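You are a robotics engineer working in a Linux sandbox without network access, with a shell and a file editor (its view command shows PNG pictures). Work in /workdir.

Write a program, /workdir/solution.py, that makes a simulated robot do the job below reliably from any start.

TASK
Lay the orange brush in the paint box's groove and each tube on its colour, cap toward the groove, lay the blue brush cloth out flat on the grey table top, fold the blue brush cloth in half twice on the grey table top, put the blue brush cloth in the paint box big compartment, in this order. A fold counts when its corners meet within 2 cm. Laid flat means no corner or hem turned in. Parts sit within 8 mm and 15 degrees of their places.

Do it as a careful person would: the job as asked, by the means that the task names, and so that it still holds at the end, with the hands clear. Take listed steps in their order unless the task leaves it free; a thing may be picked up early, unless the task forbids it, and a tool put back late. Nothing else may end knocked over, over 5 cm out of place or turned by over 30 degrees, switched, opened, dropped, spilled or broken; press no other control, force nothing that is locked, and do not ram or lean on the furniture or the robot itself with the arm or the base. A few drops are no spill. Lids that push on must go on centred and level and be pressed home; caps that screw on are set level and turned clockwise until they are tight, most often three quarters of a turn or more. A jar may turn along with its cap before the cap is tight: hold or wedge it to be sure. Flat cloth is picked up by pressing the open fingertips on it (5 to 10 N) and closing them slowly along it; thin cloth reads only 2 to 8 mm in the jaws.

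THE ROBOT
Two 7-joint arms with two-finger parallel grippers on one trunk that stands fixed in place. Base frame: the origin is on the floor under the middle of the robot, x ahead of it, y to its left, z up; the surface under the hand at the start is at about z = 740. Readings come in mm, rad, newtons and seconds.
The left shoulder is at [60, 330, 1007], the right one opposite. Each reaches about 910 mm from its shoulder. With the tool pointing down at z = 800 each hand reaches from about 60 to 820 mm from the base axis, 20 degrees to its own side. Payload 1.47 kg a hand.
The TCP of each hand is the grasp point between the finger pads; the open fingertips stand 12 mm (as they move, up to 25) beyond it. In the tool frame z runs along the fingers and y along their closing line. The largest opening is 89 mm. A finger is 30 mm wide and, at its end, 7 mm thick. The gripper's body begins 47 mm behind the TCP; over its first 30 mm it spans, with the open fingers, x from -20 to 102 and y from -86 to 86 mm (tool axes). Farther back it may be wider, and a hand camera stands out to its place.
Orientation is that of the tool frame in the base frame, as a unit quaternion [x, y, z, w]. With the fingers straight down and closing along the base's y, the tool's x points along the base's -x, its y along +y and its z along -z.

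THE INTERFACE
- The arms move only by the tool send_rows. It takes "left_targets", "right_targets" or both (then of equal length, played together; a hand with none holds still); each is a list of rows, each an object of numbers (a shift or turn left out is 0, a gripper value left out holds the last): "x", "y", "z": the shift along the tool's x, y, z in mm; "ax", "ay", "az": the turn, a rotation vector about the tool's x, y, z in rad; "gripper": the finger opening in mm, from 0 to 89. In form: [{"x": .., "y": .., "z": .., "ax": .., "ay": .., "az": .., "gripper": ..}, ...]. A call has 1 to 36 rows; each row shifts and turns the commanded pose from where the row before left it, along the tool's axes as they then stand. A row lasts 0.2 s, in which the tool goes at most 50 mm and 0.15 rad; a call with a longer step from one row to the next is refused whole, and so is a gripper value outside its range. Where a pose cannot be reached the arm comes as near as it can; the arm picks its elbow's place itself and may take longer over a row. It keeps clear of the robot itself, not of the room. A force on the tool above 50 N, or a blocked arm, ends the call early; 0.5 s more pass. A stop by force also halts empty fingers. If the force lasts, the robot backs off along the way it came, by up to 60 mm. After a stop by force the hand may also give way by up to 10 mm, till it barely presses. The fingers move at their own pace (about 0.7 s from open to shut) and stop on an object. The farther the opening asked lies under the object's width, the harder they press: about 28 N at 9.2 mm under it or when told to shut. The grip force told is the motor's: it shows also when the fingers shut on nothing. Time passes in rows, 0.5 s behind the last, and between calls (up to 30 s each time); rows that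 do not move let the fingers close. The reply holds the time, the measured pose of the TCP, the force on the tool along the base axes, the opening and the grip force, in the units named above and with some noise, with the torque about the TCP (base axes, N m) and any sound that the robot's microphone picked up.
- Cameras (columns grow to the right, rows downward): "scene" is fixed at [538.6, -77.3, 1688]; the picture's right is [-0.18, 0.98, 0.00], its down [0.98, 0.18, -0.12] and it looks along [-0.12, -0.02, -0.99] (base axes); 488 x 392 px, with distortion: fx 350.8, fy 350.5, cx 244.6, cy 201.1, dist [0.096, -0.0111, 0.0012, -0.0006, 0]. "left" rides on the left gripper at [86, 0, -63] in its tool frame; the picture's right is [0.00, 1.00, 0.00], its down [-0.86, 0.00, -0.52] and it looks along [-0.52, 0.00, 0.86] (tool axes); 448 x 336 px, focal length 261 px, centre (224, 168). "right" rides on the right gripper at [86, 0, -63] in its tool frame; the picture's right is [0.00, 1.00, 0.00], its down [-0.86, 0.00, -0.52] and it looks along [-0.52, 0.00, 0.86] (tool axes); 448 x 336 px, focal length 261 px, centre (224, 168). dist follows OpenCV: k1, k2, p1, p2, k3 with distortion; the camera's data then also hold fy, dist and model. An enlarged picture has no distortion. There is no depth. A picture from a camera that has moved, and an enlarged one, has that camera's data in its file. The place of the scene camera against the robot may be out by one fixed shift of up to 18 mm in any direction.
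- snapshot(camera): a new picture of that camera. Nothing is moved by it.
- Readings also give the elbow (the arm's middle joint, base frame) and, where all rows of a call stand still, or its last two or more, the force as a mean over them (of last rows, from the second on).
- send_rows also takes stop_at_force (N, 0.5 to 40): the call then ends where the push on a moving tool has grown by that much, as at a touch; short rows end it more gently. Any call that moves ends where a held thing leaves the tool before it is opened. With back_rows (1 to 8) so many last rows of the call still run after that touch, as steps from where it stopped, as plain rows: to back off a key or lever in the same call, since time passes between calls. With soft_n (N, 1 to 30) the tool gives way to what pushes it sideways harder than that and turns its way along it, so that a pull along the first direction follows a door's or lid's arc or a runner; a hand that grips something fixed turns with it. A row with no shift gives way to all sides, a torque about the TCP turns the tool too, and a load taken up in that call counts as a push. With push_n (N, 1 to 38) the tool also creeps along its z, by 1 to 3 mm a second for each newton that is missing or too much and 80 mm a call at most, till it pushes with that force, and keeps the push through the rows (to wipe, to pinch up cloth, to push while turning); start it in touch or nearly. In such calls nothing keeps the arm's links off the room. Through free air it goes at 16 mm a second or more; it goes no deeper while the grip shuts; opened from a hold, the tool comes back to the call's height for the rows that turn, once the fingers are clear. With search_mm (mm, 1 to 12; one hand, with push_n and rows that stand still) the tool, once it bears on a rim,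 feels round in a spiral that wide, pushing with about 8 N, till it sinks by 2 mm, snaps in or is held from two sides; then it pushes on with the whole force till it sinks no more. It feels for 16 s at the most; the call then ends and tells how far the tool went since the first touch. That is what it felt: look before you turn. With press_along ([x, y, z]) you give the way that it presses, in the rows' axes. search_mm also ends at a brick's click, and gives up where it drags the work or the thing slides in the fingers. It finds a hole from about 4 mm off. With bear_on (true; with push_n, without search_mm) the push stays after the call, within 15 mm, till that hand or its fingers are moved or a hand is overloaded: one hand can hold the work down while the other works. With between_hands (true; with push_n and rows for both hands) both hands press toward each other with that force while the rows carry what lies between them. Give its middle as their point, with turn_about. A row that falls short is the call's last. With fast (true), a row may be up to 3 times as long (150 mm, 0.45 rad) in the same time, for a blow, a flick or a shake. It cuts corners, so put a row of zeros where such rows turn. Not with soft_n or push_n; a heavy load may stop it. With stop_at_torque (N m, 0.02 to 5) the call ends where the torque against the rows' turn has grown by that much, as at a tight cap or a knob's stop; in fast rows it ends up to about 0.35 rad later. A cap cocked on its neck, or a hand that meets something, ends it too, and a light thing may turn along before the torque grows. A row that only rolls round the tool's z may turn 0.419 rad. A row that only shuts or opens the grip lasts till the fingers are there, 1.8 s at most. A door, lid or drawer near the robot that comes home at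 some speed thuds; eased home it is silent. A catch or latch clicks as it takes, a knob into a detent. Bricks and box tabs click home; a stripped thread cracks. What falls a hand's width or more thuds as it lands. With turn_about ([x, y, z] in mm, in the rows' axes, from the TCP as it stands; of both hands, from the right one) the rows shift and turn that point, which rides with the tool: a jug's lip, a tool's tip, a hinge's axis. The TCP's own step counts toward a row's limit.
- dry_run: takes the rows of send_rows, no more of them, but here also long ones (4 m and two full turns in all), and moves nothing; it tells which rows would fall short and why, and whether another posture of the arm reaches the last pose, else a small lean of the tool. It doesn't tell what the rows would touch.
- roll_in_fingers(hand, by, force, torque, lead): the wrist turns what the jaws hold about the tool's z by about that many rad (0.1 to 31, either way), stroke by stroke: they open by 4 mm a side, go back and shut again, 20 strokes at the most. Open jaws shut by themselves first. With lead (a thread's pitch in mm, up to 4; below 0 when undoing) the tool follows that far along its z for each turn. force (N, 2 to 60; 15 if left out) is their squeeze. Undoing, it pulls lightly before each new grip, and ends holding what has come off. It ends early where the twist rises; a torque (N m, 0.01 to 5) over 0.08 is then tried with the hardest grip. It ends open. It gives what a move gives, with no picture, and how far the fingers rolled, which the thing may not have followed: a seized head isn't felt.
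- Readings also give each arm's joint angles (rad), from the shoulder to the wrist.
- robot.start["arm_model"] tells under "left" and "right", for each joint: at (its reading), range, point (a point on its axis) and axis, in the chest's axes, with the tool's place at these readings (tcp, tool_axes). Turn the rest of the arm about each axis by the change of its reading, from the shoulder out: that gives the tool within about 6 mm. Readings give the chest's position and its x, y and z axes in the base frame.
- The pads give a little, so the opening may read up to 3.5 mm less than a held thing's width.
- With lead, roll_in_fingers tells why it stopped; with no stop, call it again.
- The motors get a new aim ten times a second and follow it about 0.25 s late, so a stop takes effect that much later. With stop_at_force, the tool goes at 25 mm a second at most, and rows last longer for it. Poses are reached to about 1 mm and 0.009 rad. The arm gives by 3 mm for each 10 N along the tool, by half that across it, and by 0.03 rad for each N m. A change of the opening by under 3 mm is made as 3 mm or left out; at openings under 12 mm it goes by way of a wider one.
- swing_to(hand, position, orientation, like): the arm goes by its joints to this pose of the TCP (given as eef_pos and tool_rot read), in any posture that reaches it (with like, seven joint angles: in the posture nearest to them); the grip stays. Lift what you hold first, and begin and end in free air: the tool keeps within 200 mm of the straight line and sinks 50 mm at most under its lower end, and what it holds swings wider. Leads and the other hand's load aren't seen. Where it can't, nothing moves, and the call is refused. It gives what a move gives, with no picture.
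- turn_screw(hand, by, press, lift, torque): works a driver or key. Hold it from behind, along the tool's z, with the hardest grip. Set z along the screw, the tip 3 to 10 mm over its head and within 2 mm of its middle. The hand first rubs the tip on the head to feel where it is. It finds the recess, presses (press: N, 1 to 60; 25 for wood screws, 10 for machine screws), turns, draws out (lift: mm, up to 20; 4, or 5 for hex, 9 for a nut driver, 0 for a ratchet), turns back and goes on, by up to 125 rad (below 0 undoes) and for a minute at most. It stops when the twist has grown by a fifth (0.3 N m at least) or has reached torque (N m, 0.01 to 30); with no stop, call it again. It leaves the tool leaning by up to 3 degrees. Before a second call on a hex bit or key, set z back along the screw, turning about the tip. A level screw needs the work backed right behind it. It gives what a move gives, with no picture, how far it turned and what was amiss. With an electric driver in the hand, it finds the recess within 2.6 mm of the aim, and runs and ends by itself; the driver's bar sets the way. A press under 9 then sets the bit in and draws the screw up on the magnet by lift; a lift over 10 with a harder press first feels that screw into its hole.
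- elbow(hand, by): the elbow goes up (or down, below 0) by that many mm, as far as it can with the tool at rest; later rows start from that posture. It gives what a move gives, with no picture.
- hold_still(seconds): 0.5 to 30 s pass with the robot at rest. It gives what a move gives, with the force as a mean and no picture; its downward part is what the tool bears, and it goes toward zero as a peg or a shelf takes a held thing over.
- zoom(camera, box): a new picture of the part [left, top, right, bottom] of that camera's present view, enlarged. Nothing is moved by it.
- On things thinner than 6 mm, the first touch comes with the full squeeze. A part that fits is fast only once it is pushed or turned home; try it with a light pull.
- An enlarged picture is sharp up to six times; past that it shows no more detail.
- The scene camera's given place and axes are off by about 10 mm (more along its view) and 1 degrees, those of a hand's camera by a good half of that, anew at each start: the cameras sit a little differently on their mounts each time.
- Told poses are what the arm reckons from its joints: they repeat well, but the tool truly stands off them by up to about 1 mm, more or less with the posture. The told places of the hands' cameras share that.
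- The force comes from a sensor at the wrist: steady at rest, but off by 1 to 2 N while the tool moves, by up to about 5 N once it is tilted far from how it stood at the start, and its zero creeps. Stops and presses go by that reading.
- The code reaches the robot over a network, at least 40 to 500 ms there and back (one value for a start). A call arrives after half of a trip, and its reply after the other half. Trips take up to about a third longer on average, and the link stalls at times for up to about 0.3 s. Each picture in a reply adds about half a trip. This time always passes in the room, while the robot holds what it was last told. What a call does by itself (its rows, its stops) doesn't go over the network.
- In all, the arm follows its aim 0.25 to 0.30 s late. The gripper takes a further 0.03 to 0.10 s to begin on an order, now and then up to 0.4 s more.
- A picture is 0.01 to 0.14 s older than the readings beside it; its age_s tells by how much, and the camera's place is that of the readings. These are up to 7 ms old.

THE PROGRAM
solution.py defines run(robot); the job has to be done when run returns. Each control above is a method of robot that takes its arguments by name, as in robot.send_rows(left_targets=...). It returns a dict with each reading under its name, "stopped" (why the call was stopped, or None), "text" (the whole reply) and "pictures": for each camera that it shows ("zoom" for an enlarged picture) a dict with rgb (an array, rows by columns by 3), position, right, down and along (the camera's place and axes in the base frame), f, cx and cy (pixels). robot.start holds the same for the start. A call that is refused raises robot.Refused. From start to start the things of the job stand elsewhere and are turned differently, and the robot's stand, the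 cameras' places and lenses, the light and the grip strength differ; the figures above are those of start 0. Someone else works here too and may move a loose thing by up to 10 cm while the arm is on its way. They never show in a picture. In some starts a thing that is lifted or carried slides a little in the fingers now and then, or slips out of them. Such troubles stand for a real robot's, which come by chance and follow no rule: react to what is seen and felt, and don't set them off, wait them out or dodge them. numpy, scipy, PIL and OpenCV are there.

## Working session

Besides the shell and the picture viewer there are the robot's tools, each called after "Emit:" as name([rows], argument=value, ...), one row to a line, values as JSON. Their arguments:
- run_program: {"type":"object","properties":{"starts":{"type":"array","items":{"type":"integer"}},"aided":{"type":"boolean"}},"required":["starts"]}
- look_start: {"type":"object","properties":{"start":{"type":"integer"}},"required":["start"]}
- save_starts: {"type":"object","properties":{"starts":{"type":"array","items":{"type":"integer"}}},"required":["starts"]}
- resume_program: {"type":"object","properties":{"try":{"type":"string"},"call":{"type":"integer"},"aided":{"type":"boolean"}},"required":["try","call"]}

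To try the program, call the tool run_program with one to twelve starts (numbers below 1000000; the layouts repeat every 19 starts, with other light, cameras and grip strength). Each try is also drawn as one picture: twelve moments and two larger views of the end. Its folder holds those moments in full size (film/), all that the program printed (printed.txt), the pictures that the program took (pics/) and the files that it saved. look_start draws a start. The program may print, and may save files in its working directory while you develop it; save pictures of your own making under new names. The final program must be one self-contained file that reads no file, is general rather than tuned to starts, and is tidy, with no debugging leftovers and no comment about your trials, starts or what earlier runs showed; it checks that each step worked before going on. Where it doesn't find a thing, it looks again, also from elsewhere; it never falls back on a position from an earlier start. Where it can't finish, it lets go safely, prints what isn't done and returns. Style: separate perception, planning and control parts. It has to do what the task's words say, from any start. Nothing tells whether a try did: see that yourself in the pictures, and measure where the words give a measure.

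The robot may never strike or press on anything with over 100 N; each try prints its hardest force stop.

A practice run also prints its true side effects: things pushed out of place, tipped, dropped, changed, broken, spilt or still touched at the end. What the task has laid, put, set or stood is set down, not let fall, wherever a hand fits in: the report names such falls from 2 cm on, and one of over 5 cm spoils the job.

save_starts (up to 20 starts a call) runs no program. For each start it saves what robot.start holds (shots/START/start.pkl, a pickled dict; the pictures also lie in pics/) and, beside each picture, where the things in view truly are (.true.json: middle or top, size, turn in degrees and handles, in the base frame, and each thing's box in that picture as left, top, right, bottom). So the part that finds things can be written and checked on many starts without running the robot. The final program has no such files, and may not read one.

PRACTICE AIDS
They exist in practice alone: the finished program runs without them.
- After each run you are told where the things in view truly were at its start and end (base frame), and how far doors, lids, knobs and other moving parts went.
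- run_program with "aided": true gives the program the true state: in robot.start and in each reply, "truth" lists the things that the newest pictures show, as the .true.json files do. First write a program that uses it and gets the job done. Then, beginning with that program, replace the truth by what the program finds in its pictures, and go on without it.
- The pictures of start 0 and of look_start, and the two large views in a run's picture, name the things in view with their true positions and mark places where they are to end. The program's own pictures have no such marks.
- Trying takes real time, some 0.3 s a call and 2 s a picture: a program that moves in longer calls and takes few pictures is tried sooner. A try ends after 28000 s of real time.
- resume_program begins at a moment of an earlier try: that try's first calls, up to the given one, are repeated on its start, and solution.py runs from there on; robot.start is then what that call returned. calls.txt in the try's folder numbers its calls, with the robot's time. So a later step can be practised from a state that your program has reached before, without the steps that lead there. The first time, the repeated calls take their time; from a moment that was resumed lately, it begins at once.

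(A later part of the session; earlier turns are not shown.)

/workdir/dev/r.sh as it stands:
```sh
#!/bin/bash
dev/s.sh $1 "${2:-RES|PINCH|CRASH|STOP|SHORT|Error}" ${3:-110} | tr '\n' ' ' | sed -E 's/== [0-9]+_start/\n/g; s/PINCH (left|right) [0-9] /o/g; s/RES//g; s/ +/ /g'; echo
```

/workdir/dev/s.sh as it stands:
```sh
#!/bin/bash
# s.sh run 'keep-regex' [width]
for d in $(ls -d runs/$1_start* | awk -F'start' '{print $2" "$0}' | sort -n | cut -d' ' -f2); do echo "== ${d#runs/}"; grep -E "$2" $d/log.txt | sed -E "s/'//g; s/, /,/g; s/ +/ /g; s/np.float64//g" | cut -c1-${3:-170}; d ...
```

Emit:
run_program(starts=[373,375,361,367,371,328,378,364,366,369,380,383], aided=true)

```text
start 373: the program ran to its end; ended at 179 s after 76 calls; force stops 0; side effects: none; picture: runs/085_start373/film.png
truly, at the start (base frame, mm): white small tube middle [548.0, 246.0, 754.0], turned -90.0 degrees; yellow small tube middle [444.0, 114.0, 754.0], turned 90.0 degrees; red small tube middle [548.0, 115.0, 754.0], turned 90.0 degrees; green small tube middle [444.0, 246.0, 754.0], turned -90.0 degrees; blue small tube middle [496.0, 114.0, 754.0], turned 90.0 degrees; black small tube middle [496.0, 246.0, 754.0], turned -90.0 degrees; blue brush cloth middle [730.0, 127.0, 746.0], its own corners [[560.0, 292.0, 754.0], [538.0, 4.0, 741.0], [897.0, -32.0, 741.0], [912.0, 270.0, 741.0]], 100% lying open; grey table top top [573.0, -270.0, 740.0], turned 90.0 degrees; paint box big compartment top [512.0, 180.0, 746.0], turned -90.0 degrees; paint box middle [438.0, 180.0, 753.0], turned -90.0 degrees; canvas key middle [389.0, 419.0, 759.0], turned -180.0 degrees; canvas key middle [441.0, 419.0, 759.0], turned -180.0 degrees; canvas key middle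 [337.0, 419.0, 759.0], turned -180.0 degrees; canvas key middle [493.0, 419.0, 759.0], turned -180.0 degrees; key rest middle [415.0, 455.0, 748.0], turned -90.0 degrees; canvas key middle [389.0, 499.0, 759.0], turned -180.0 degrees
truly, at the end (base frame, mm): white small tube middle [548.0, 246.0, 754.0], turned -90.0 degrees; yellow small tube middle [444.0, 114.0, 754.0], turned 90.0 degrees; red small tube middle [548.0, 115.0, 754.0], turned 90.0 degrees; green small tube middle [444.0, 246.0, 754.0], turned -90.0 degrees; blue small tube middle [496.0, 114.0, 754.0], turned 90.0 degrees; black small tube middle [496.0, 246.0, 754.0], turned -90.0 degrees; orange brush middle [589.0, 181.0, 752.0], turned -90.0 degrees; blue brush cloth middle [486.0, -228.0, 746.0], its own corners [[569.0, -296.0, 746.0], [567.0, -300.0, 741.0], [571.0, -300.0, 743.0], [566.0, -302.0, 745.0]], 26% lying open; grey table top top [573.0, -270.0, 740.0], turned 90.0 degrees; paint box big compartment top [512.0, 180.0, 746.0], turned -90.0 degrees; canvas key middle [337.0, 499.0, 759.0], turned -180.0 degrees; canvas key middle [389.0, 499.0, 759.0], turned -180.0 degrees; canvas key middle [441.0, 499.0, 759.0], turned -180.0 degrees; canvas key middle [337.0, 419.0, 759.0], turned -180.0 degrees; canvas key middle [389.0, 419.0, 759.0], turned -180.0 degrees; key rest middle [415.0, 455.0, 748.0], turned -90.0 degrees

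start 375: the program ran to its end; ended at 197 s after 82 calls; force stops 0; side effects: none; picture: runs/085_start375/film.png
truly, at the start (base frame, mm): white small tube middle [548.0, 246.0, 754.0], turned -90.0 degrees; yellow small tube middle [444.0, 114.0, 754.0], turned 90.0 degrees; red small tube middle [548.0, 115.0, 754.0], turned 90.0 degrees; green small tube middle [444.0, 246.0, 754.0], turned -90.0 degrees; blue small tube middle [496.0, 114.0, 754.0], turned 90.0 degrees; black small tube middle [496.0, 246.0, 754.0], turned -90.0 degrees; blue brush cloth middle [734.0, 163.0, 746.0], its own corners [[571.0, 338.0, 769.0], [539.0, 44.0, 770.0], [892.0, -7.0, 741.0], [924.0, 294.0, 741.0]], 100% lying open; grey table top top [573.0, -270.0, 740.0], turned 90.0 degrees; paint box big compartment top [512.0, 180.0, 746.0], turned -90.0 degrees; canvas key middle [441.0, 419.0, 759.0], turned -180.0 degrees; canvas key middle [493.0, 419.0, 759.0], turned -180.0 degrees; canvas key middle [389.0, 419.0, 759.0], turned -180.0 degrees; paint box middle [438.0, 180.0, 753.0], turned -90.0 degrees; key rest middle [415.0, 455.0, 748.0], turned -90.0 degrees; canvas key middle [441.0, 499.0, 759.0], turned -180.0 degrees; canvas key middle [493.0, 499.0, 759.0], turned -180.0 degrees
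truly, at the end (base frame, mm): white small tube middle [548.0, 246.0, 754.0], turned -90.0 degrees; yellow small tube middle [444.0, 114.0, 754.0], turned 90.0 degrees; red small tube middle [548.0, 115.0, 754.0], turned 90.0 degrees; green small tube middle [444.0, 246.0, 754.0], turned -90.0 degrees; blue small tube middle [496.0, 114.0, 754.0], turned 90.0 degrees; black small tube middle [496.0, 246.0, 754.0], turned -90.0 degrees; orange brush middle [589.0, 181.0, 752.0], turned -90.0 degrees; blue brush cloth middle [486.0, -230.0, 749.0], its own corners [[570.0, -250.0, 778.0], [568.0, -299.0, 741.0], [571.0, -300.0, 743.0], [571.0, -281.0, 749.0]], 25% lying open; grey table top top [573.0, -270.0, 740.0], turned 90.0 degrees; paint box big compartment top [512.0, 180.0, 746.0], turned -90.0 degrees; canvas key middle [337.0, 499.0, 759.0], turned -180.0 degrees; canvas key middle [389.0, 499.0, 759.0], turned -180.0 degrees; canvas key middle [441.0, 499.0, 759.0], turned -180.0 degrees; canvas key middle [337.0, 419.0, 759.0], turned -180.0 degrees; canvas key middle [389.0, 419.0, 759.0], turned -180.0 degrees; key rest middle [415.0, 455.0, 748.0], turned -90.0 degrees

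start 361: the program ran to its end; ended at 168 s after 73 calls; force stops 0; side effects: none; picture: runs/085_start361/film.png
truly, at the start (base frame, mm): white small tube middle [548.0, 146.0, 754.0], turned -90.0 degrees; yellow small tube middle [444.0, 14.0, 754.0], turned 90.0 degrees; red small tube middle [548.0, 15.0, 754.0], turned 90.0 degrees; green small tube middle [444.0, 146.0, 754.0], turned -90.0 degrees; blue small tube middle [496.0, 14.0, 754.0], turned 90.0 degrees; black small tube middle [496.0, 146.0, 754.0], turned -90.0 degrees; blue brush cloth middle [714.0, 22.0, 747.0], its own corners [[559.0, 201.0, 751.0], [513.0, -79.0, 741.0], [867.0, -151.0, 741.0], [907.0, 149.0, 741.0]], 100% lying open; grey table top top [573.0, -370.0, 740.0], turned 90.0 degrees; paint box big compartment top [512.0, 80.0, 746.0], turned -90.0 degrees; paint box middle [438.0, 80.0, 753.0], turned -90.0 degrees; canvas key middle [441.0, 319.0, 759.0], turned -180.0 degrees; canvas key middle [389.0, 319.0, 759.0], turned -180.0 degrees; canvas key middle [493.0, 319.0, 759.0], turned -180.0 degrees; canvas key middle [337.0, 319.0, 759.0], turned -180.0 degrees; key rest middle [415.0, 355.0, 748.0], turned -90.0 degrees; canvas key middle [441.0, 399.0, 759.0], turned -180.0 degrees
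truly, at the end (base frame, mm): white small tube middle [548.0, 146.0, 754.0], turned -90.0 degrees; yellow small tube middle [444.0, 14.0, 754.0], turned 90.0 degrees; red small tube middle [548.0, 15.0, 754.0], turned 90.0 degrees; green small tube middle [444.0, 146.0, 754.0], turned -90.0 degrees; blue small tube middle [496.0, 14.0, 754.0], turned 90.0 degrees; black small tube middle [496.0, 146.0, 754.0], turned -90.0 degrees; orange brush middle [589.0, 81.0, 752.0], turned -90.0 degrees; blue brush cloth middle [484.0, -324.0, 745.0], its own corners [[573.0, -390.0, 746.0], [566.0, -396.0, 741.0], [568.0, -396.0, 743.0], [565.0, -401.0, 745.0]], 28% lying open; grey table top top [573.0, -370.0, 740.0], turned 90.0 degrees; paint box big compartment top [512.0, 80.0, 746.0], turned -90.0 degrees; long stretcher bar middle [275.0, 660.0, 757.0], turned 90.0 degrees; canvas key middle [337.0, 399.0, 759.0], turned -180.0 degrees; canvas key middle [389.0, 399.0, 759.0], turned -180.0 degrees; canvas key middle [441.0, 399.0, 759.0], turned -180.0 degrees; canvas key middle [493.0, 399.0, 759.0], turned -180.0 degrees; key rest middle [415.0, 355.0, 748.0], turned -90.0 degrees

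start 367: the program ran to its end; ended at 268 s after 117 calls; force stops 0; side effects: none; picture: runs/085_start367/film.png
truly, at the start (base frame, mm): white small tube middle [548.0, 246.0, 754.0], turned -90.0 degrees; yellow small tube middle [444.0, 114.0, 754.0], turned 90.0 degrees; red small tube middle [548.0, 115.0, 754.0], turned 90.0 degrees; green small tube middle [444.0, 246.0, 754.0], turned -90.0 degrees; blue small tube middle [496.0, 114.0, 754.0], turned 90.0 degrees; black small tube middle [496.0, 246.0, 754.0], turned -90.0 degrees; blue brush cloth middle [738.0, 120.0, 745.0], its own corners [[575.0, 291.0, 748.0], [542.0, 3.0, 741.0], [900.0, -44.0, 741.0], [925.0, 257.0, 741.0]], 100% lying open; grey table top top [573.0, -270.0, 740.0], turned 90.0 degrees; paint box big compartment top [512.0, 180.0, 746.0], turned -90.0 degrees; canvas key middle [441.0, 419.0, 759.0], turned -180.0 degrees; canvas key middle [493.0, 419.0, 759.0], turned -180.0 degrees; canvas key middle [389.0, 419.0, 759.0], turned -180.0 degrees; canvas key middle [337.0, 419.0, 759.0], turned -180.0 degrees; key rest middle [415.0, 455.0, 748.0], turned -90.0 degrees; canvas key middle [441.0, 499.0, 759.0], turned -180.0 degrees; canvas key middle [493.0, 499.0, 759.0], turned -180.0 degrees
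truly, at the end (base frame, mm): white small tube middle [548.0, 246.0, 754.0], turned -90.0 degrees; yellow small tube middle [444.0, 114.0, 754.0], turned 90.0 degrees; red small tube middle [548.0, 115.0, 754.0], turned 90.0 degrees; green small tube middle [444.0, 246.0, 754.0], turned -90.0 degrees; blue small tube middle [496.0, 114.0, 754.0], turned 90.0 degrees; black small tube middle [496.0, 246.0, 754.0], turned -90.0 degrees; orange brush middle [589.0, 181.0, 752.0], turned -90.0 degrees; blue brush cloth middle [501.0, -194.0, 748.0], its own corners [[610.0, -123.0, 743.0], [578.0, -286.0, 741.0], [581.0, -292.0, 743.0], [568.0, -291.0, 750.0]], 36% lying open; grey table top top [573.0, -270.0, 740.0], turned 90.0 degrees; paint box big compartment top [512.0, 180.0, 746.0], turned -90.0 degrees; folded t-shirt middle [385.0, -693.0, 771.0], turned -89.0 degrees; folded t-shirt middle [394.0, -688.0, 750.0], turned -91.0 degrees; yellow t-shirt middle [644.0, -430.0, 775.0], its own corners (two of the hem, then the upper outer ends) [[564.0, -425.0, 742.0], [639.0, -407.0, 741.0], [661.0, -528.0, 741.0], [583.0, -357.0, 743.0]], the middle of its top edge [736.0, -482.0, 742.0], 17% lying open

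start 371: the program ran to its end; ended at 267 s after 117 calls; force stops 0; side effects: none; picture: runs/085_start371/film.png
truly, at the start (base frame, mm): white small tube middle [548.0, 246.0, 754.0], turned -90.0 degrees; yellow small tube middle [444.0, 114.0, 754.0], turned 90.0 degrees; red small tube middle [548.0, 114.0, 754.0], turned 90.0 degrees; green small tube middle [444.0, 246.0, 754.0], turned -90.0 degrees; blue small tube middle [496.0, 114.0, 754.0], turned 90.0 degrees; black small tube middle [496.0, 246.0, 754.0], turned -90.0 degrees; orange brush middle [589.0, 180.0, 752.0], turned -90.0 degrees; blue brush cloth middle [764.0, 137.0, 744.0], its own corners [[617.0, 311.0, 760.0], [573.0, 24.0, 748.0], [930.0, -21.0, 741.0], [923.0, 273.0, 741.0]], 94% lying open; grey table top top [573.0, -270.0, 740.0], turned 90.0 degrees; paint box big compartment top [512.0, 180.0, 746.0], turned -90.0 degrees; paint box middle [438.0, 180.0, 753.0], turned -90.0 degrees; canvas key middle [389.0, 419.0, 759.0], turned -180.0 degrees; canvas key middle [337.0, 419.0, 759.0], turned -180.0 degrees; canvas key middle [441.0, 419.0, 759.0], turned -180.0 degrees; canvas key middle [493.0, 419.0, 759.0], turned -180.0 degrees; key rest middle [415.0, 455.0, 748.0], turned -90.0 degrees
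truly, at the end (base frame, mm): white small tube middle [548.0, 246.0, 754.0], turned -90.0 degrees; yellow small tube middle [444.0, 114.0, 754.0], turned 90.0 degrees; red small tube middle [548.0, 114.0, 754.0], turned 90.0 degrees; green small tube middle [444.0, 246.0, 754.0], turned -90.0 degrees; blue small tube middle [496.0, 114.0, 754.0], turned 90.0 degrees; black small tube middle [496.0, 246.0, 754.0], turned -90.0 degrees; orange brush middle [589.0, 180.0, 752.0], turned -90.0 degrees; blue brush cloth middle [497.0, -226.0, 746.0], its own corners [[583.0, -288.0, 755.0], [580.0, -295.0, 741.0], [583.0, -299.0, 743.0], [580.0, -295.0, 744.0]], 27% lying open; grey table top top [573.0, -270.0, 740.0], turned 90.0 degrees; paint box big compartment top [512.0, 180.0, 746.0], turned -90.0 degrees; canvas key middle [337.0, 499.0, 759.0], turned 180.0 degrees; canvas key middle [389.0, 499.0, 759.0], turned 180.0 degrees; canvas key middle [441.0, 499.0, 759.0], turned 180.0 degrees; canvas key middle [337.0, 419.0, 759.0], turned -180.0 degrees; canvas key middle [389.0, 419.0, 759.0], turned -180.0 degrees; key rest middle [415.0, 455.0, 748.0], turned -90.0 degrees

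start 328: the program ran to its end; ended at 183 s after 77 calls; force stops 0; side effects: none; picture: runs/085_start328/film.png
truly, at the start (base frame, mm): white small tube middle [548.0, 246.0, 754.0], turned -90.0 degrees; yellow small tube middle [444.0, 114.0, 754.0], turned 90.0 degrees; red small tube middle [548.0, 114.0, 754.0], turned 90.0 degrees; green small tube middle [444.0, 246.0, 754.0], turned -90.0 degrees; blue small tube middle [496.0, 114.0, 754.0], turned 90.0 degrees; black small tube middle [496.0, 246.0, 754.0], turned -90.0 degrees; orange brush middle [589.0, 180.0, 752.0], turned -90.0 degrees; blue brush cloth middle [746.0, 185.0, 745.0], its own corners [[542.0, 306.0, 762.0], [589.0, 16.0, 757.0], [943.0, 65.0, 741.0], [894.0, 364.0, 741.0]], 100% lying open; grey table top top [572.0, -270.0, 740.0], turned 90.0 degrees; paint box big compartment top [512.0, 180.0, 746.0], turned -90.0 degrees; canvas key middle [493.0, 419.0, 759.0], turned -180.0 degrees; canvas key middle [441.0, 419.0, 759.0], turned -180.0 degrees; canvas key middle [389.0, 419.0, 759.0], turned -180.0 degrees; paint box middle [438.0, 180.0, 753.0], turned -90.0 degrees; key rest middle [415.0, 455.0, 748.0], turned -90.0 degrees; canvas key middle [337.0, 419.0, 759.0], turned -180.0 degrees
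truly, at the end (base frame, mm): white small tube middle [548.0, 246.0, 754.0], turned -90.0 degrees; yellow small tube middle [444.0, 114.0, 754.0], turned 90.0 degrees; red small tube middle [548.0, 114.0, 754.0], turned 90.0 degrees; green small tube middle [444.0, 246.0, 754.0], turned -90.0 degrees; blue small tube middle [496.0, 114.0, 754.0], turned 90.0 degrees; black small tube middle [496.0, 246.0, 754.0], turned -90.0 degrees; orange brush middle [589.0, 180.0, 752.0], turned -90.0 degrees; blue brush cloth middle [488.0, -222.0, 746.0], its own corners [[572.0, -287.0, 747.0], [573.0, -292.0, 741.0], [576.0, -292.0, 743.0], [569.0, -296.0, 746.0]], 28% lying open; grey table top top [572.0, -270.0, 740.0], turned 90.0 degrees; paint box big compartment top [512.0, 180.0, 746.0], turned -90.0 degrees; canvas key middle [337.0, 499.0, 759.0], turned 180.0 degrees; canvas key middle [389.0, 499.0, 759.0], turned 180.0 degrees; canvas key middle [441.0, 499.0, 759.0], turned 180.0 degrees; canvas key middle [337.0, 419.0, 759.0], turned -180.0 degrees; canvas key middle [389.0, 419.0, 759.0], turned -180.0 degrees; key rest middle [415.0, 455.0, 748.0], turned -90.0 degrees

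start 378: the program ran to its end; ended at 295 s after 119 calls; force stops 0; side effects: none; picture: runs/085_start378/film.png
truly, at the start (base frame, mm): white small tube middle [548.0, 246.0, 754.0], turned -90.0 degrees; yellow small tube middle [444.0, 114.0, 754.0], turned 90.0 degrees; red small tube middle [548.0, 114.0, 754.0], turned 90.0 degrees; green small tube middle [444.0, 246.0, 754.0], turned -90.0 degrees; blue small tube middle [496.0, 114.0, 754.0], turned 90.0 degrees; black small tube middle [496.0, 246.0, 754.0], turned -90.0 degrees; blue brush cloth middle [733.0, 133.0, 746.0], its own corners [[574.0, 307.0, 747.0], [538.0, 23.0, 742.0], [893.0, -35.0, 741.0], [923.0, 266.0, 741.0]], 100% lying open; grey table top top [572.0, -270.0, 740.0], turned 90.0 degrees; paint box big compartment top [512.0, 180.0, 746.0], turned -90.0 degrees; paint box middle [438.0, 180.0, 753.0], turned -90.0 degrees; canvas key middle [441.0, 419.0, 759.0], turned -180.0 degrees; canvas key middle [389.0, 419.0, 759.0], turned -180.0 degrees; canvas key middle [493.0, 419.0, 759.0], turned -180.0 degrees; key rest middle [415.0, 455.0, 748.0], turned -90.0 degrees; canvas key middle [441.0, 499.0, 759.0], turned 180.0 degrees; canvas key middle [389.0, 499.0, 759.0], turned 180.0 degrees
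truly, at the end (base frame, mm): white small tube middle [548.0, 246.0, 754.0], turned -90.0 degrees; yellow small tube middle [444.0, 114.0, 754.0], turned 90.0 degrees; red small tube middle [548.0, 114.0, 754.0], turned 90.0 degrees; green small tube middle [444.0, 246.0, 754.0], turned -90.0 degrees; blue small tube middle [496.0, 114.0, 754.0], turned 90.0 degrees; black small tube middle [496.0, 246.0, 754.0], turned -90.0 degrees; orange brush middle [589.0, 180.0, 752.0], turned -90.0 degrees; blue brush cloth middle [500.0, -202.0, 748.0], its own corners [[604.0, -130.0, 746.0], [578.0, -294.0, 741.0], [580.0, -300.0, 743.0], [569.0, -299.0, 747.0]], 35% lying open; grey table top top [572.0, -270.0, 740.0], turned 90.0 degrees; paint box big compartment top [512.0, 180.0, 746.0], turned -90.0 degrees; folded t-shirt middle [385.0, -693.0, 771.0], turned -89.0 degrees; folded t-shirt middle [393.0, -688.0, 750.0], turned -91.0 degrees; yellow t-shirt middle [644.0, -430.0, 775.0], its own corners (two of the hem, then the upper outer ends) [[563.0, -426.0, 742.0], [639.0, -407.0, 741.0], [660.0, -528.0, 741.0], [583.0, -357.0, 743.0]], the middle of its top edge [735.0, -483.0, 742.0], 17% lying open

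start 364: the program ran to its end; ended at 366 s after 151 calls; force stops 0; side effects: none; picture: runs/085_start364/film.png
truly, at the start (base frame, mm): white small tube middle [548.0, 296.0, 754.0], turned -90.0 degrees; yellow small tube middle [444.0, 164.0, 754.0], turned 90.0 degrees; red small tube middle [548.0, 164.0, 754.0], turned 90.0 degrees; green small tube middle [444.0, 296.0, 754.0], turned -90.0 degrees; blue small tube middle [496.0, 164.0, 754.0], turned 90.0 degrees; black small tube middle [496.0, 296.0, 754.0], turned -90.0 degrees; orange brush middle [589.0, 230.0, 752.0], turned -90.0 degrees; blue brush cloth middle [763.0, 214.0, 745.0], its own corners [[576.0, 348.0, 747.0], [597.0, 60.0, 741.0], [928.0, 82.0, 741.0], [923.0, 381.0, 741.0]], 99% lying open; grey table top top [573.0, -220.0, 740.0], turned 90.0 degrees; paint box big compartment top [512.0, 230.0, 746.0], turned -90.0 degrees; paint box middle [438.0, 230.0, 753.0], turned -90.0 degrees; canvas key middle [389.0, 469.0, 759.0], turned -180.0 degrees; canvas key middle [337.0, 469.0, 759.0], turned -180.0 degrees; canvas key middle [441.0, 469.0, 759.0], turned -180.0 degrees; canvas key middle [493.0, 469.0, 759.0], turned -180.0 degrees; key rest middle [415.0, 505.0, 748.0], turned -90.0 degrees
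truly, at the end (base frame, mm): white small tube middle [548.0, 296.0, 754.0], turned -90.0 degrees; yellow small tube middle [444.0, 164.0, 754.0], turned 90.0 degrees; red small tube middle [548.0, 164.0, 754.0], turned 90.0 degrees; green small tube middle [444.0, 296.0, 754.0], turned -90.0 degrees; blue small tube middle [496.0, 164.0, 754.0], turned 90.0 degrees; black small tube middle [496.0, 296.0, 754.0], turned -90.0 degrees; orange brush middle [589.0, 230.0, 752.0], turned -90.0 degrees; blue brush cloth middle [492.0, -179.0, 747.0], its own corners [[577.0, -245.0, 750.0], [574.0, -250.0, 741.0], [576.0, -253.0, 743.0], [572.0, -254.0, 748.0]], 27% lying open; grey table top top [573.0, -220.0, 740.0], turned 90.0 degrees; paint box big compartment top [512.0, 230.0, 746.0], turned -90.0 degrees; canvas key middle [337.0, 549.0, 759.0], turned 180.0 degrees; canvas key middle [389.0, 549.0, 759.0], turned 180.0 degrees; canvas key middle [337.0, 469.0, 759.0], turned -180.0 degrees; canvas key middle [389.0, 469.0, 759.0], turned -180.0 degrees; canvas key middle [441.0, 549.0, 759.0], turned 180.0 degrees; key rest middle [415.0, 505.0, 748.0], turned -90.0 degrees

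start 366: the program ran to its end; ended at 182 s after 77 calls; force stops 0; side effects: none; picture: runs/085_start366/film.png
truly, at the start (base frame, mm): white small tube middle [548.0, 246.0, 754.0], turned -90.0 degrees; yellow small tube middle [444.0, 114.0, 754.0], turned 90.0 degrees; red small tube middle [548.0, 114.0, 754.0], turned 90.0 degrees; green small tube middle [444.0, 246.0, 754.0], turned -90.0 degrees; blue small tube middle [496.0, 114.0, 754.0], turned 90.0 degrees; black small tube middle [496.0, 246.0, 754.0], turned -90.0 degrees; orange brush middle [589.0, 180.0, 752.0], turned -90.0 degrees; blue brush cloth middle [746.0, 185.0, 745.0], its own corners [[542.0, 306.0, 762.0], [589.0, 16.0, 757.0], [943.0, 65.0, 741.0], [894.0, 364.0, 741.0]], 100% lying open; grey table top top [572.0, -270.0, 740.0], turned 90.0 degrees; paint box big compartment top [512.0, 180.0, 746.0], turned -90.0 degrees; canvas key middle [441.0, 419.0, 759.0], turned -180.0 degrees; canvas key middle [389.0, 419.0, 759.0], turned -180.0 degrees; canvas key middle [493.0, 419.0, 759.0], turned -180.0 degrees; paint box middle [438.0, 180.0, 753.0], turned -90.0 degrees; canvas key middle [337.0, 419.0, 759.0], turned -180.0 degrees; key rest middle [415.0, 455.0, 748.0], turned -90.0 degrees
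truly, at the end (base frame, mm): white small tube middle [548.0, 246.0, 754.0], turned -90.0 degrees; yellow small tube middle [444.0, 114.0, 754.0], turned 90.0 degrees; red small tube middle [548.0, 114.0, 754.0], turned 90.0 degrees; green small tube middle [444.0, 246.0, 754.0], turned -90.0 degrees; blue small tube middle [496.0, 114.0, 754.0], turned 90.0 degrees; black small tube middle [496.0, 246.0, 754.0], turned -90.0 degrees; orange brush middle [589.0, 180.0, 752.0], turned -90.0 degrees; blue brush cloth middle [491.0, -227.0, 751.0], its own corners [[566.0, -227.0, 747.0], [571.0, -294.0, 741.0], [579.0, -284.0, 743.0], [563.0, -224.0, 755.0]], 26% lying open; grey table top top [572.0, -270.0, 740.0], turned 90.0 degrees; paint box big compartment top [512.0, 180.0, 746.0], turned -90.0 degrees; canvas key middle [337.0, 499.0, 759.0], turned 180.0 degrees; canvas key middle [389.0, 499.0, 759.0], turned 180.0 degrees; canvas key middle [441.0, 499.0, 759.0], turned 180.0 degrees; canvas key middle [337.0, 419.0, 759.0], turned -180.0 degrees; canvas key middle [389.0, 419.0, 759.0], turned -180.0 degrees; key rest middle [415.0, 455.0, 748.0], turned -90.0 degrees

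start 369: the program ran to its end; ended at 184 s after 78 calls; force stops 0; side effects: none; picture: runs/085_start369/film.png
truly, at the start (base frame, mm): white small tube middle [548.0, 296.0, 754.0], turned -90.0 degrees; yellow small tube middle [444.0, 164.0, 754.0], turned 90.0 degrees; red small tube middle [548.0, 165.0, 754.0], turned 90.0 degrees; green small tube middle [444.0, 296.0, 754.0], turned -90.0 degrees; blue small tube middle [496.0, 164.0, 754.0], turned 90.0 degrees; black small tube middle [496.0, 296.0, 754.0], turned -90.0 degrees; orange brush middle [589.0, 231.0, 752.0], turned -90.0 degrees; blue brush cloth middle [721.0, 164.0, 746.0], its own corners [[532.0, 304.0, 771.0], [544.0, 17.0, 741.0], [907.0, 26.0, 741.0], [884.0, 328.0, 741.0]], 100% lying open; grey table top top [573.0, -220.0, 740.0], turned 90.0 degrees; paint box big compartment top [512.0, 230.0, 746.0], turned -90.0 degrees; canvas key middle [441.0, 469.0, 759.0], turned -180.0 degrees; canvas key middle [493.0, 469.0, 759.0], turned -180.0 degrees; canvas key middle [389.0, 469.0, 759.0], turned -180.0 degrees; key rest middle [415.0, 505.0, 748.0], turned -90.0 degrees; canvas key middle [337.0, 469.0, 759.0], turned -180.0 degrees; canvas key middle [441.0, 549.0, 759.0], turned -180.0 degrees
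truly, at the end (base frame, mm): white small tube middle [548.0, 296.0, 754.0], turned -90.0 degrees; yellow small tube middle [444.0, 164.0, 754.0], turned 90.0 degrees; red small tube middle [548.0, 165.0, 754.0], turned 90.0 degrees; green small tube middle [444.0, 296.0, 754.0], turned -90.0 degrees; blue small tube middle [496.0, 164.0, 754.0], turned 90.0 degrees; black small tube middle [496.0, 296.0, 754.0], turned -90.0 degrees; orange brush middle [589.0, 231.0, 752.0], turned -90.0 degrees; blue brush cloth middle [486.0, -176.0, 746.0], its own corners [[568.0, -244.0, 750.0], [570.0, -247.0, 741.0], [573.0, -249.0, 743.0], [565.0, -251.0, 749.0]], 26% lying open; grey table top top [573.0, -220.0, 740.0], turned 90.0 degrees; paint box big compartment top [512.0, 230.0, 746.0], turned -90.0 degrees; canvas key middle [337.0, 549.0, 759.0], turned -180.0 degrees; canvas key middle [389.0, 549.0, 759.0], turned -180.0 degrees; canvas key middle [337.0, 469.0, 759.0], turned -180.0 degrees; canvas key middle [389.0, 469.0, 759.0], turned -180.0 degrees; canvas key middle [441.0, 549.0, 759.0], turned -180.0 degrees; key rest middle [415.0, 505.0, 748.0], turned -90.0 degrees

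start 380: the program ran to its end; ended at 188 s after 80 calls; force stops 0; side effects: none; picture: runs/085_start380/film.png
truly, at the start (base frame, mm): white small tube middle [548.0, 146.0, 754.0], turned -90.0 degrees; yellow small tube middle [444.0, 14.0, 754.0], turned 90.0 degrees; red small tube middle [548.0, 15.0, 754.0], turned 90.0 degrees; green small tube middle [444.0, 146.0, 754.0], turned -90.0 degrees; blue small tube middle [496.0, 14.0, 754.0], turned 90.0 degrees; black small tube middle [496.0, 146.0, 754.0], turned -90.0 degrees; blue brush cloth middle [714.0, 22.0, 747.0], its own corners [[559.0, 201.0, 751.0], [513.0, -79.0, 741.0], [867.0, -151.0, 741.0], [907.0, 149.0, 741.0]], 100% lying open; grey table top top [573.0, -370.0, 740.0], turned 90.0 degrees; paint box big compartment top [512.0, 80.0, 746.0], turned -90.0 degrees; canvas key middle [441.0, 319.0, 759.0], turned -180.0 degrees; canvas key middle [493.0, 319.0, 759.0], turned -180.0 degrees; canvas key middle [389.0, 319.0, 759.0], turned -180.0 degrees; canvas key middle [337.0, 319.0, 759.0], turned -180.0 degrees; key rest middle [415.0, 355.0, 748.0], turned -90.0 degrees; canvas key middle [441.0, 399.0, 759.0], turned -180.0 degrees; canvas key middle [493.0, 399.0, 759.0], turned -180.0 degrees
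truly, at the end (base frame, mm): white small tube middle [548.0, 146.0, 754.0], turned -90.0 degrees; yellow small tube middle [444.0, 14.0, 754.0], turned 90.0 degrees; red small tube middle [548.0, 15.0, 754.0], turned 90.0 degrees; green small tube middle [444.0, 146.0, 754.0], turned -90.0 degrees; blue small tube middle [496.0, 14.0, 754.0], turned 90.0 degrees; black small tube middle [496.0, 146.0, 754.0], turned -90.0 degrees; orange brush middle [589.0, 81.0, 752.0], turned -90.0 degrees; blue brush cloth middle [487.0, -330.0, 746.0], its own corners [[577.0, -393.0, 746.0], [570.0, -402.0, 741.0], [572.0, -401.0, 743.0], [568.0, -403.0, 745.0]], 27% lying open; grey table top top [573.0, -370.0, 740.0], turned 90.0 degrees; paint box big compartment top [512.0, 80.0, 746.0], turned -90.0 degrees; long stretcher bar middle [275.0, 660.0, 757.0], turned 90.0 degrees; canvas key middle [337.0, 399.0, 759.0], turned -180.0 degrees; canvas key middle [389.0, 399.0, 759.0], turned -180.0 degrees; canvas key middle [441.0, 399.0, 759.0], turned -180.0 degrees; canvas key middle [493.0, 399.0, 759.0], turned -180.0 degrees; key rest middle [415.0, 355.0, 748.0], turned -90.0 degrees

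start 383: the program ran to its end; ended at 194 s after 80 calls; force stops 0; side effects: none; picture: runs/085_start383/film.png
truly, at the start (base frame, mm): white small tube middle [548.0, 296.0, 754.0], turned -90.0 degrees; yellow small tube middle [444.0, 164.0, 754.0], turned 90.0 degrees; red small tube middle [548.0, 165.0, 754.0], turned 90.0 degrees; green small tube middle [444.0, 296.0, 754.0], turned -90.0 degrees; blue small tube middle [496.0, 164.0, 754.0], turned 90.0 degrees; black small tube middle [496.0, 296.0, 754.0], turned -90.0 degrees; orange brush middle [589.0, 231.0, 752.0], turned -90.0 degrees; blue brush cloth middle [763.0, 214.0, 745.0], its own corners [[576.0, 348.0, 747.0], [597.0, 60.0, 741.0], [928.0, 82.0, 741.0], [923.0, 381.0, 741.0]], 99% lying open; grey table top top [573.0, -220.0, 740.0], turned 90.0 degrees; paint box big compartment top [512.0, 230.0, 746.0], turned -90.0 degrees; canvas key middle [493.0, 469.0, 759.0], turned -180.0 degrees; canvas key middle [441.0, 469.0, 759.0], turned -180.0 degrees; canvas key middle [389.0, 469.0, 759.0], turned -180.0 degrees; canvas key middle [493.0, 549.0, 759.0], turned -180.0 degrees; key rest middle [415.0, 505.0, 748.0], turned -90.0 degrees; canvas key middle [441.0, 549.0, 759.0], turned -180.0 degrees
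truly, at the end (base frame, mm): white small tube middle [548.0, 296.0, 754.0], turned -90.0 degrees; yellow small tube middle [444.0, 164.0, 754.0], turned 90.0 degrees; red small tube middle [548.0, 165.0, 754.0], turned 90.0 degrees; green small tube middle [444.0, 296.0, 754.0], turned -90.0 degrees; blue small tube middle [496.0, 164.0, 754.0], turned 90.0 degrees; black small tube middle [496.0, 296.0, 754.0], turned -90.0 degrees; orange brush middle [589.0, 231.0, 752.0], turned -90.0 degrees; blue brush cloth middle [490.0, -180.0, 749.0], its own corners [[565.0, -243.0, 761.0], [571.0, -249.0, 741.0], [577.0, -246.0, 741.0], [557.0, -272.0, 742.0]], 27% lying open; grey table top top [573.0, -220.0, 740.0], turned 90.0 degrees; paint box big compartment top [512.0, 230.0, 746.0], turned -90.0 degrees; folded t-shirt middle [385.0, -643.0, 771.0], turned -89.0 degrees; folded t-shirt middle [394.0, -638.0, 750.0], turned -91.0 degrees; yellow t-shirt middle [644.0, -380.0, 775.0], its own corners (two of the hem, then the upper outer ends) [[564.0, -375.0, 742.0], [639.0, -357.0, 741.0], [661.0, -478.0, 741.0], [583.0, -307.0, 743.0]], the middle of its top edge [736.0, -432.0, 742.0], 17% lying open
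```

```bash
cd /workdir && dev/r.sh 085 'RES|PINCH|NOTE|CRASH|Stopped|STOP'; cat dev/sc.py
```

```text
328 o2.3 True o2.3 True f1 -4,-3 2,0 top 758 302,185,305,178 o6.8 True f2 3,0,2 -4,-4,5 -1,5,6 max 10 top 769 
361 o2.4 True o2.4 True f1 -6,-5 2,0 top 759 303,184,307,172 o11.5 True f2 2,0,2 -1,-5,4 7,6,5 max 14 top 777 
364 o2.4 True o2.4 True NOTE lopsided left o2.4 True o2.8 True NOTE lopsided left o2.8 True o2.4 True f1 -4,-3 2,-2 top 758 304,184,308,176 o8.4 True f2 2,-3,2 -2,-4,7 3,5,9 max 11 top 786 
366 o2.3 True o2.3 True f1 0,-3 2,-1 top 759 302,184,309,179 o6.8 True f2 8,10,2 -5,67,6 -8,70,14 max 72 top 803 
367 o2.4 True o2.4 True NOTE lopsided left o2.4 True o2.4 True f1 1,-8 3,-6 top 759 295,183,312,177 o11.6 True f2 32,163,2 3,-6,2 -10,-5,9 max 173 top 790 CRASH Traceback (most recent call last): 
369 o2.5 True o2.5 True f1 -4,-4 3,-2 top 759 303,186,309,179 o6.8 True f2 3,-2,2 -5,-4,8 -2,3,9 max 10 top 772 
371 NOTE not still there right o2.2 True o2.2 True NOTE lopsided left o2.2 True o2.2 True f1 -2,-5 2,-3 top 758 302,185,309,176 o5.9 True f2 3,-4,2 0,0,3 3,7,14 max 16 top 775 
373 o2.4 True o2.4 True f1 -2,-1 4,1 top 759 299,185,306,178 o7.6 True f2 4,0,2 -1,-2,4 2,4,5 max 7 top 770 
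375 NOTE not still there left o2.4 True o2.4 True f1 -3,-3 3,-1 top 758 302,184,307,177 o8.1 True f2 3,-1,2 3,18,8 2,49,37 max 61 top 785 
378 o2.3 True o2.3 True NOTE lopsided left o2.9 True o2.3 True f1 2,-6 3,-6 top 759 302,186,312,177 o12.0 True f2 2,-6,2 26,164,5 -9,-5,6 max 173 top 786 CRASH Traceback (most recent call last): 
380 o2.3 True o2.3 True f1 -8,1 2,0 top 759 304,186,307,179 o6.9 True f2 2,1,2 -2,-1,4 7,9,5 max 13 top 770 
383 o2.3 True o2.3 True f1 -3,-2 3,0 top 759 302,183,306,178 o7.3 True f2 6,3,0 -14,-23,1 -6,6,20 max 36 top 791 CRASH Traceback (most recent call last): 
# sc.py runs : top views of the cloth in each see_cloth picture of those runs
import sys, glob; A = sys.argv[1:]; sys.argv = ['x']
exec(open('dev/cv.py').read().replace("__main__", "no"))
rows = []
for r in A:
    row = []
    for f in sorted(glob.glob(f'runs/{r}*/p*see_cloth*.pkl'))[-4:]:
        v, T = loadv(f); c = find_cloth(v, v.position[:2], 400); xy = c.centre.round()
        P = at(grid(np.arange(xy[0] + 130, xy[0] - 130, -1), np.arange(xy[1] + 180, xy[1] - 180, -1)), 745).reshape(260, 360, 3); uv = v.project(P).astype(np.float32)
        row.append(cv2.putText(np.clip(cv2.remap(v.rgb, uv[..., 0], uv[..., 1], cv2.INTER_CUBIC), 0, 255).astype(np.uint8)[..., ::-1].copy(), f[5:22], (3, 14), 0, 0.5, (0, 0, 255), 1))
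    rows.append(row)
n = max(map(len, rows)); cv2.imwrite('v/a.png', np.vstack([np.hstack(r + [0 * r[0]] * (n - len(r))) for r in rows]))
```

```bash
cd /workdir && python - <<'E'
import re
s=open('dev/sc.py').read().replace("[-4:]","[-NL:]").replace("rows = []","rows = []; import os; NL = int(os.environ.get('NL', 4))")
open('dev/sc.py','w').write(s)
E
NL=3 python dev/sc.py 085_start366 085_start375 085_start367 085_start378 085_start383; for s in 366 375; do tail -22 runs/085_start$s/log.txt | cut -c1-170; done
```

```text
[64] t=156.7 move/travel/look_down r [444.7, -147.1, 1161.4] F=[0.9, 0.2, -0.5] o=88.7 j=[ 0.4 -0.5  0.1]
[65] t=157.9 move/travel/look_down r [447.4, -148.4, 1161.9] F=[0.9, 0.5, -0.8] o=88.7 j=[ 0.4 -0.5  0.1]
[66] PIC right see_cloth-fold-experiment
CLOTH [[387, -3], [388, -305], [572, -301], [565, 8]] len [301.7 184.1 308.9 178.9] gaps [5.2 3.7 3.5 2.3] area 0.492 True
TRUE  [[569, 7, 741], [571, -297, 741], [573, -298, 743], [569, 4, 743]] 759.0 0.52 {'03': (3, 4), '12': (2, 3)}
RES f1 0,-3 2,-1 top 759 302,184,309,179
[67] t=160.8 move/travel/hover r [487.4, -18.1, 865.8] F=[0.0, 0.2, -0.3] o=88.7 j=[0.4 0.3 0.2]
[68] PIC right reach_cloth-handle_cloth-fold
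[69] t=162.1 move/pinch/handle_cloth r [487.8, -17.7, 798.7] F=[0.3, 0.3, -0.5] o=68.0 j=[0.5 0.4 0.2]
[70] t=163.3 move/pinch/handle_cloth r [487.9, -17.6, 767.5] F=[-0.2, 0.3, -0.2] o=68.0 j=[0.5 0.5 0.2]
[71] t=165.0 grip/pinch/handle_cloth r [488.4, -16.8, 759.9] F=[-3.3, -1.4, 10.6] o=69.1 j=[0.5 0.5 0.2]
[72] t=167.6 pinch/handle_cloth/fold r [489.8, -43.8, 766.5] F=[-0.2, 3.5, 8.5] o=7.2 j=[0.5 0.5 0.2]
[73] t=170.0 pinch/handle_cloth/fold r [487.8, -48.4, 776.0] F=[0.2, 0.0, -0.6] o=6.8 j=[0.4 0.4 0.2]
PINCH right 0 6.8 True
[74] t=175.4 move/handle/handle_cloth r [494.1, -266.6, 776.1] F=[0.2, 1.2, -1.3] o=6.5 j=[-0.3  0.4  0.1]
[75] t=179.4 move/handle/handle_cloth r [494.1, -296.4, 861.8] F=[0.0, -0.2, -0.6] o=52.7 j=[0.1 0.  0. ]
[76] t=182.0 move/travel/look_down r [438.2, -220.0, 1162.3] F=[0.9, 0.7, -0.7] o=88.7 j=[ 0.1 -0.7  0.2]
[77] PIC right see_cloth-fold-experiment
CLOTH [[404, -152], [393, -306], [575, -295], [576, -144]] len [154.7 182.2 150.6 171.6] gaps [19.3  6.1  7.7 12.1] area 0.234 True
TRUE  [[566, -227, 747], [571, -294, 741], [579, -284, 743], [563, -224, 755]] 803.0 0.26 {'01': (67, 67), '02': (58, 59), '03': (4, 9), '12': (13, 13), '13': (70, 72), '
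RES f2 8,10,2 -5,67,6 -8,70,14 max 72 top 803
END t 182.0
[69] t=168.6 move/travel/rest l [330.8, 559.9, 999.5] F=[-0.2, -0.1, -0.4] o=88.8 j=[ 0.4 -0.7 -0.9]
[70] t=172.8 move/travel/look_down r [451.0, -152.2, 1161.6] F=[0.5, -0.7, -0.2] o=88.8 j=[ 0.4 -0.5  0.1]
[71] PIC right see_cloth-fold-experiment
CLOTH [[388, -8], [387, -310], [571, -305], [565, 2]] len [301.7 184.1 306.6 177.2] gaps [3.1 4.8 2.6 1.1] area 0.49 True
TRUE  [[569, 0, 741], [567, -304, 741], [570, -305, 743], [566, -3, 743]] 758.0 0.53 {'03': (4, 5), '12': (3, 4)}
RES f1 -3,-3 3,-1 top 758 302,184,307,177
[72] t=175.6 move/travel/hover r [486.8, -24.6, 863.5] F=[0.4, 0.0, -0.1] o=88.8 j=[0.4 0.3 0.2]
[73] PIC right reach_cloth-handle_cloth-fold
[74] t=176.9 move/pinch/handle_cloth r [485.7, -24.9, 797.4] F=[0.1, 0.1, 0.0] o=67.5 j=[0.4 0.4 0.2]
[75] t=178.3 move/pinch/handle_cloth r [486.2, -24.8, 765.7] F=[0.2, -0.1, -0.1] o=67.5 j=[0.5 0.5 0.2]
[76] t=179.9 grip/pinch/handle_cloth r [486.6, -24.2, 759.8] F=[-3.1, -1.8, 9.0] o=68.9 j=[0.5 0.5 0.2]
[77] t=182.5 pinch/handle_cloth/fold r [488.1, -51.0, 766.5] F=[0.3, 3.0, 8.5] o=8.9 j=[0.4 0.5 0.1]
[78] t=184.9 pinch/handle_cloth/fold r [486.7, -55.5, 776.0] F=[0.0, -0.3, -0.2] o=8.1 j=[0.4 0.4 0.1]
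PINCH right 0 8.1 True
[79] t=190.2 move/handle/handle_cloth r [493.1, -270.3, 776.4] F=[0.0, 0.2, 0.8] o=8.1 j=[-0.3  0.4  0.1]
[80] t=194.1 move/handle/handle_cloth r [494.2, -300.8, 862.1] F=[0.2, -0.4, -0.2] o=53.2 j=[ 0.1  0.  -0. ]
[81] t=196.4 move/travel/look_down r [438.0, -224.9, 1161.7] F=[0.6, -0.5, -0.1] o=88.8 j=[ 0.1 -0.7  0.2]
[82] PIC right see_cloth-fold-experiment
CLOTH [[409, -157], [388, -304], [572, -299], [574, -148]] len [148.6 183.9 151.  164.7] gaps [14.   5.6  2.8 11.2] area 0.234 True
TRUE  [[570, -250, 778], [568, -299, 741], [571, -300, 743], [571, -281, 749]] 785.0 0.25 {'01': (49, 61), '02': (50, 61), '03': (31, 42), '12': (3, 4), '13': (18, 20), '
RES f2 3,-1,2 3,18,8 2,49,37 max 61 top 785
END t 196.4
```

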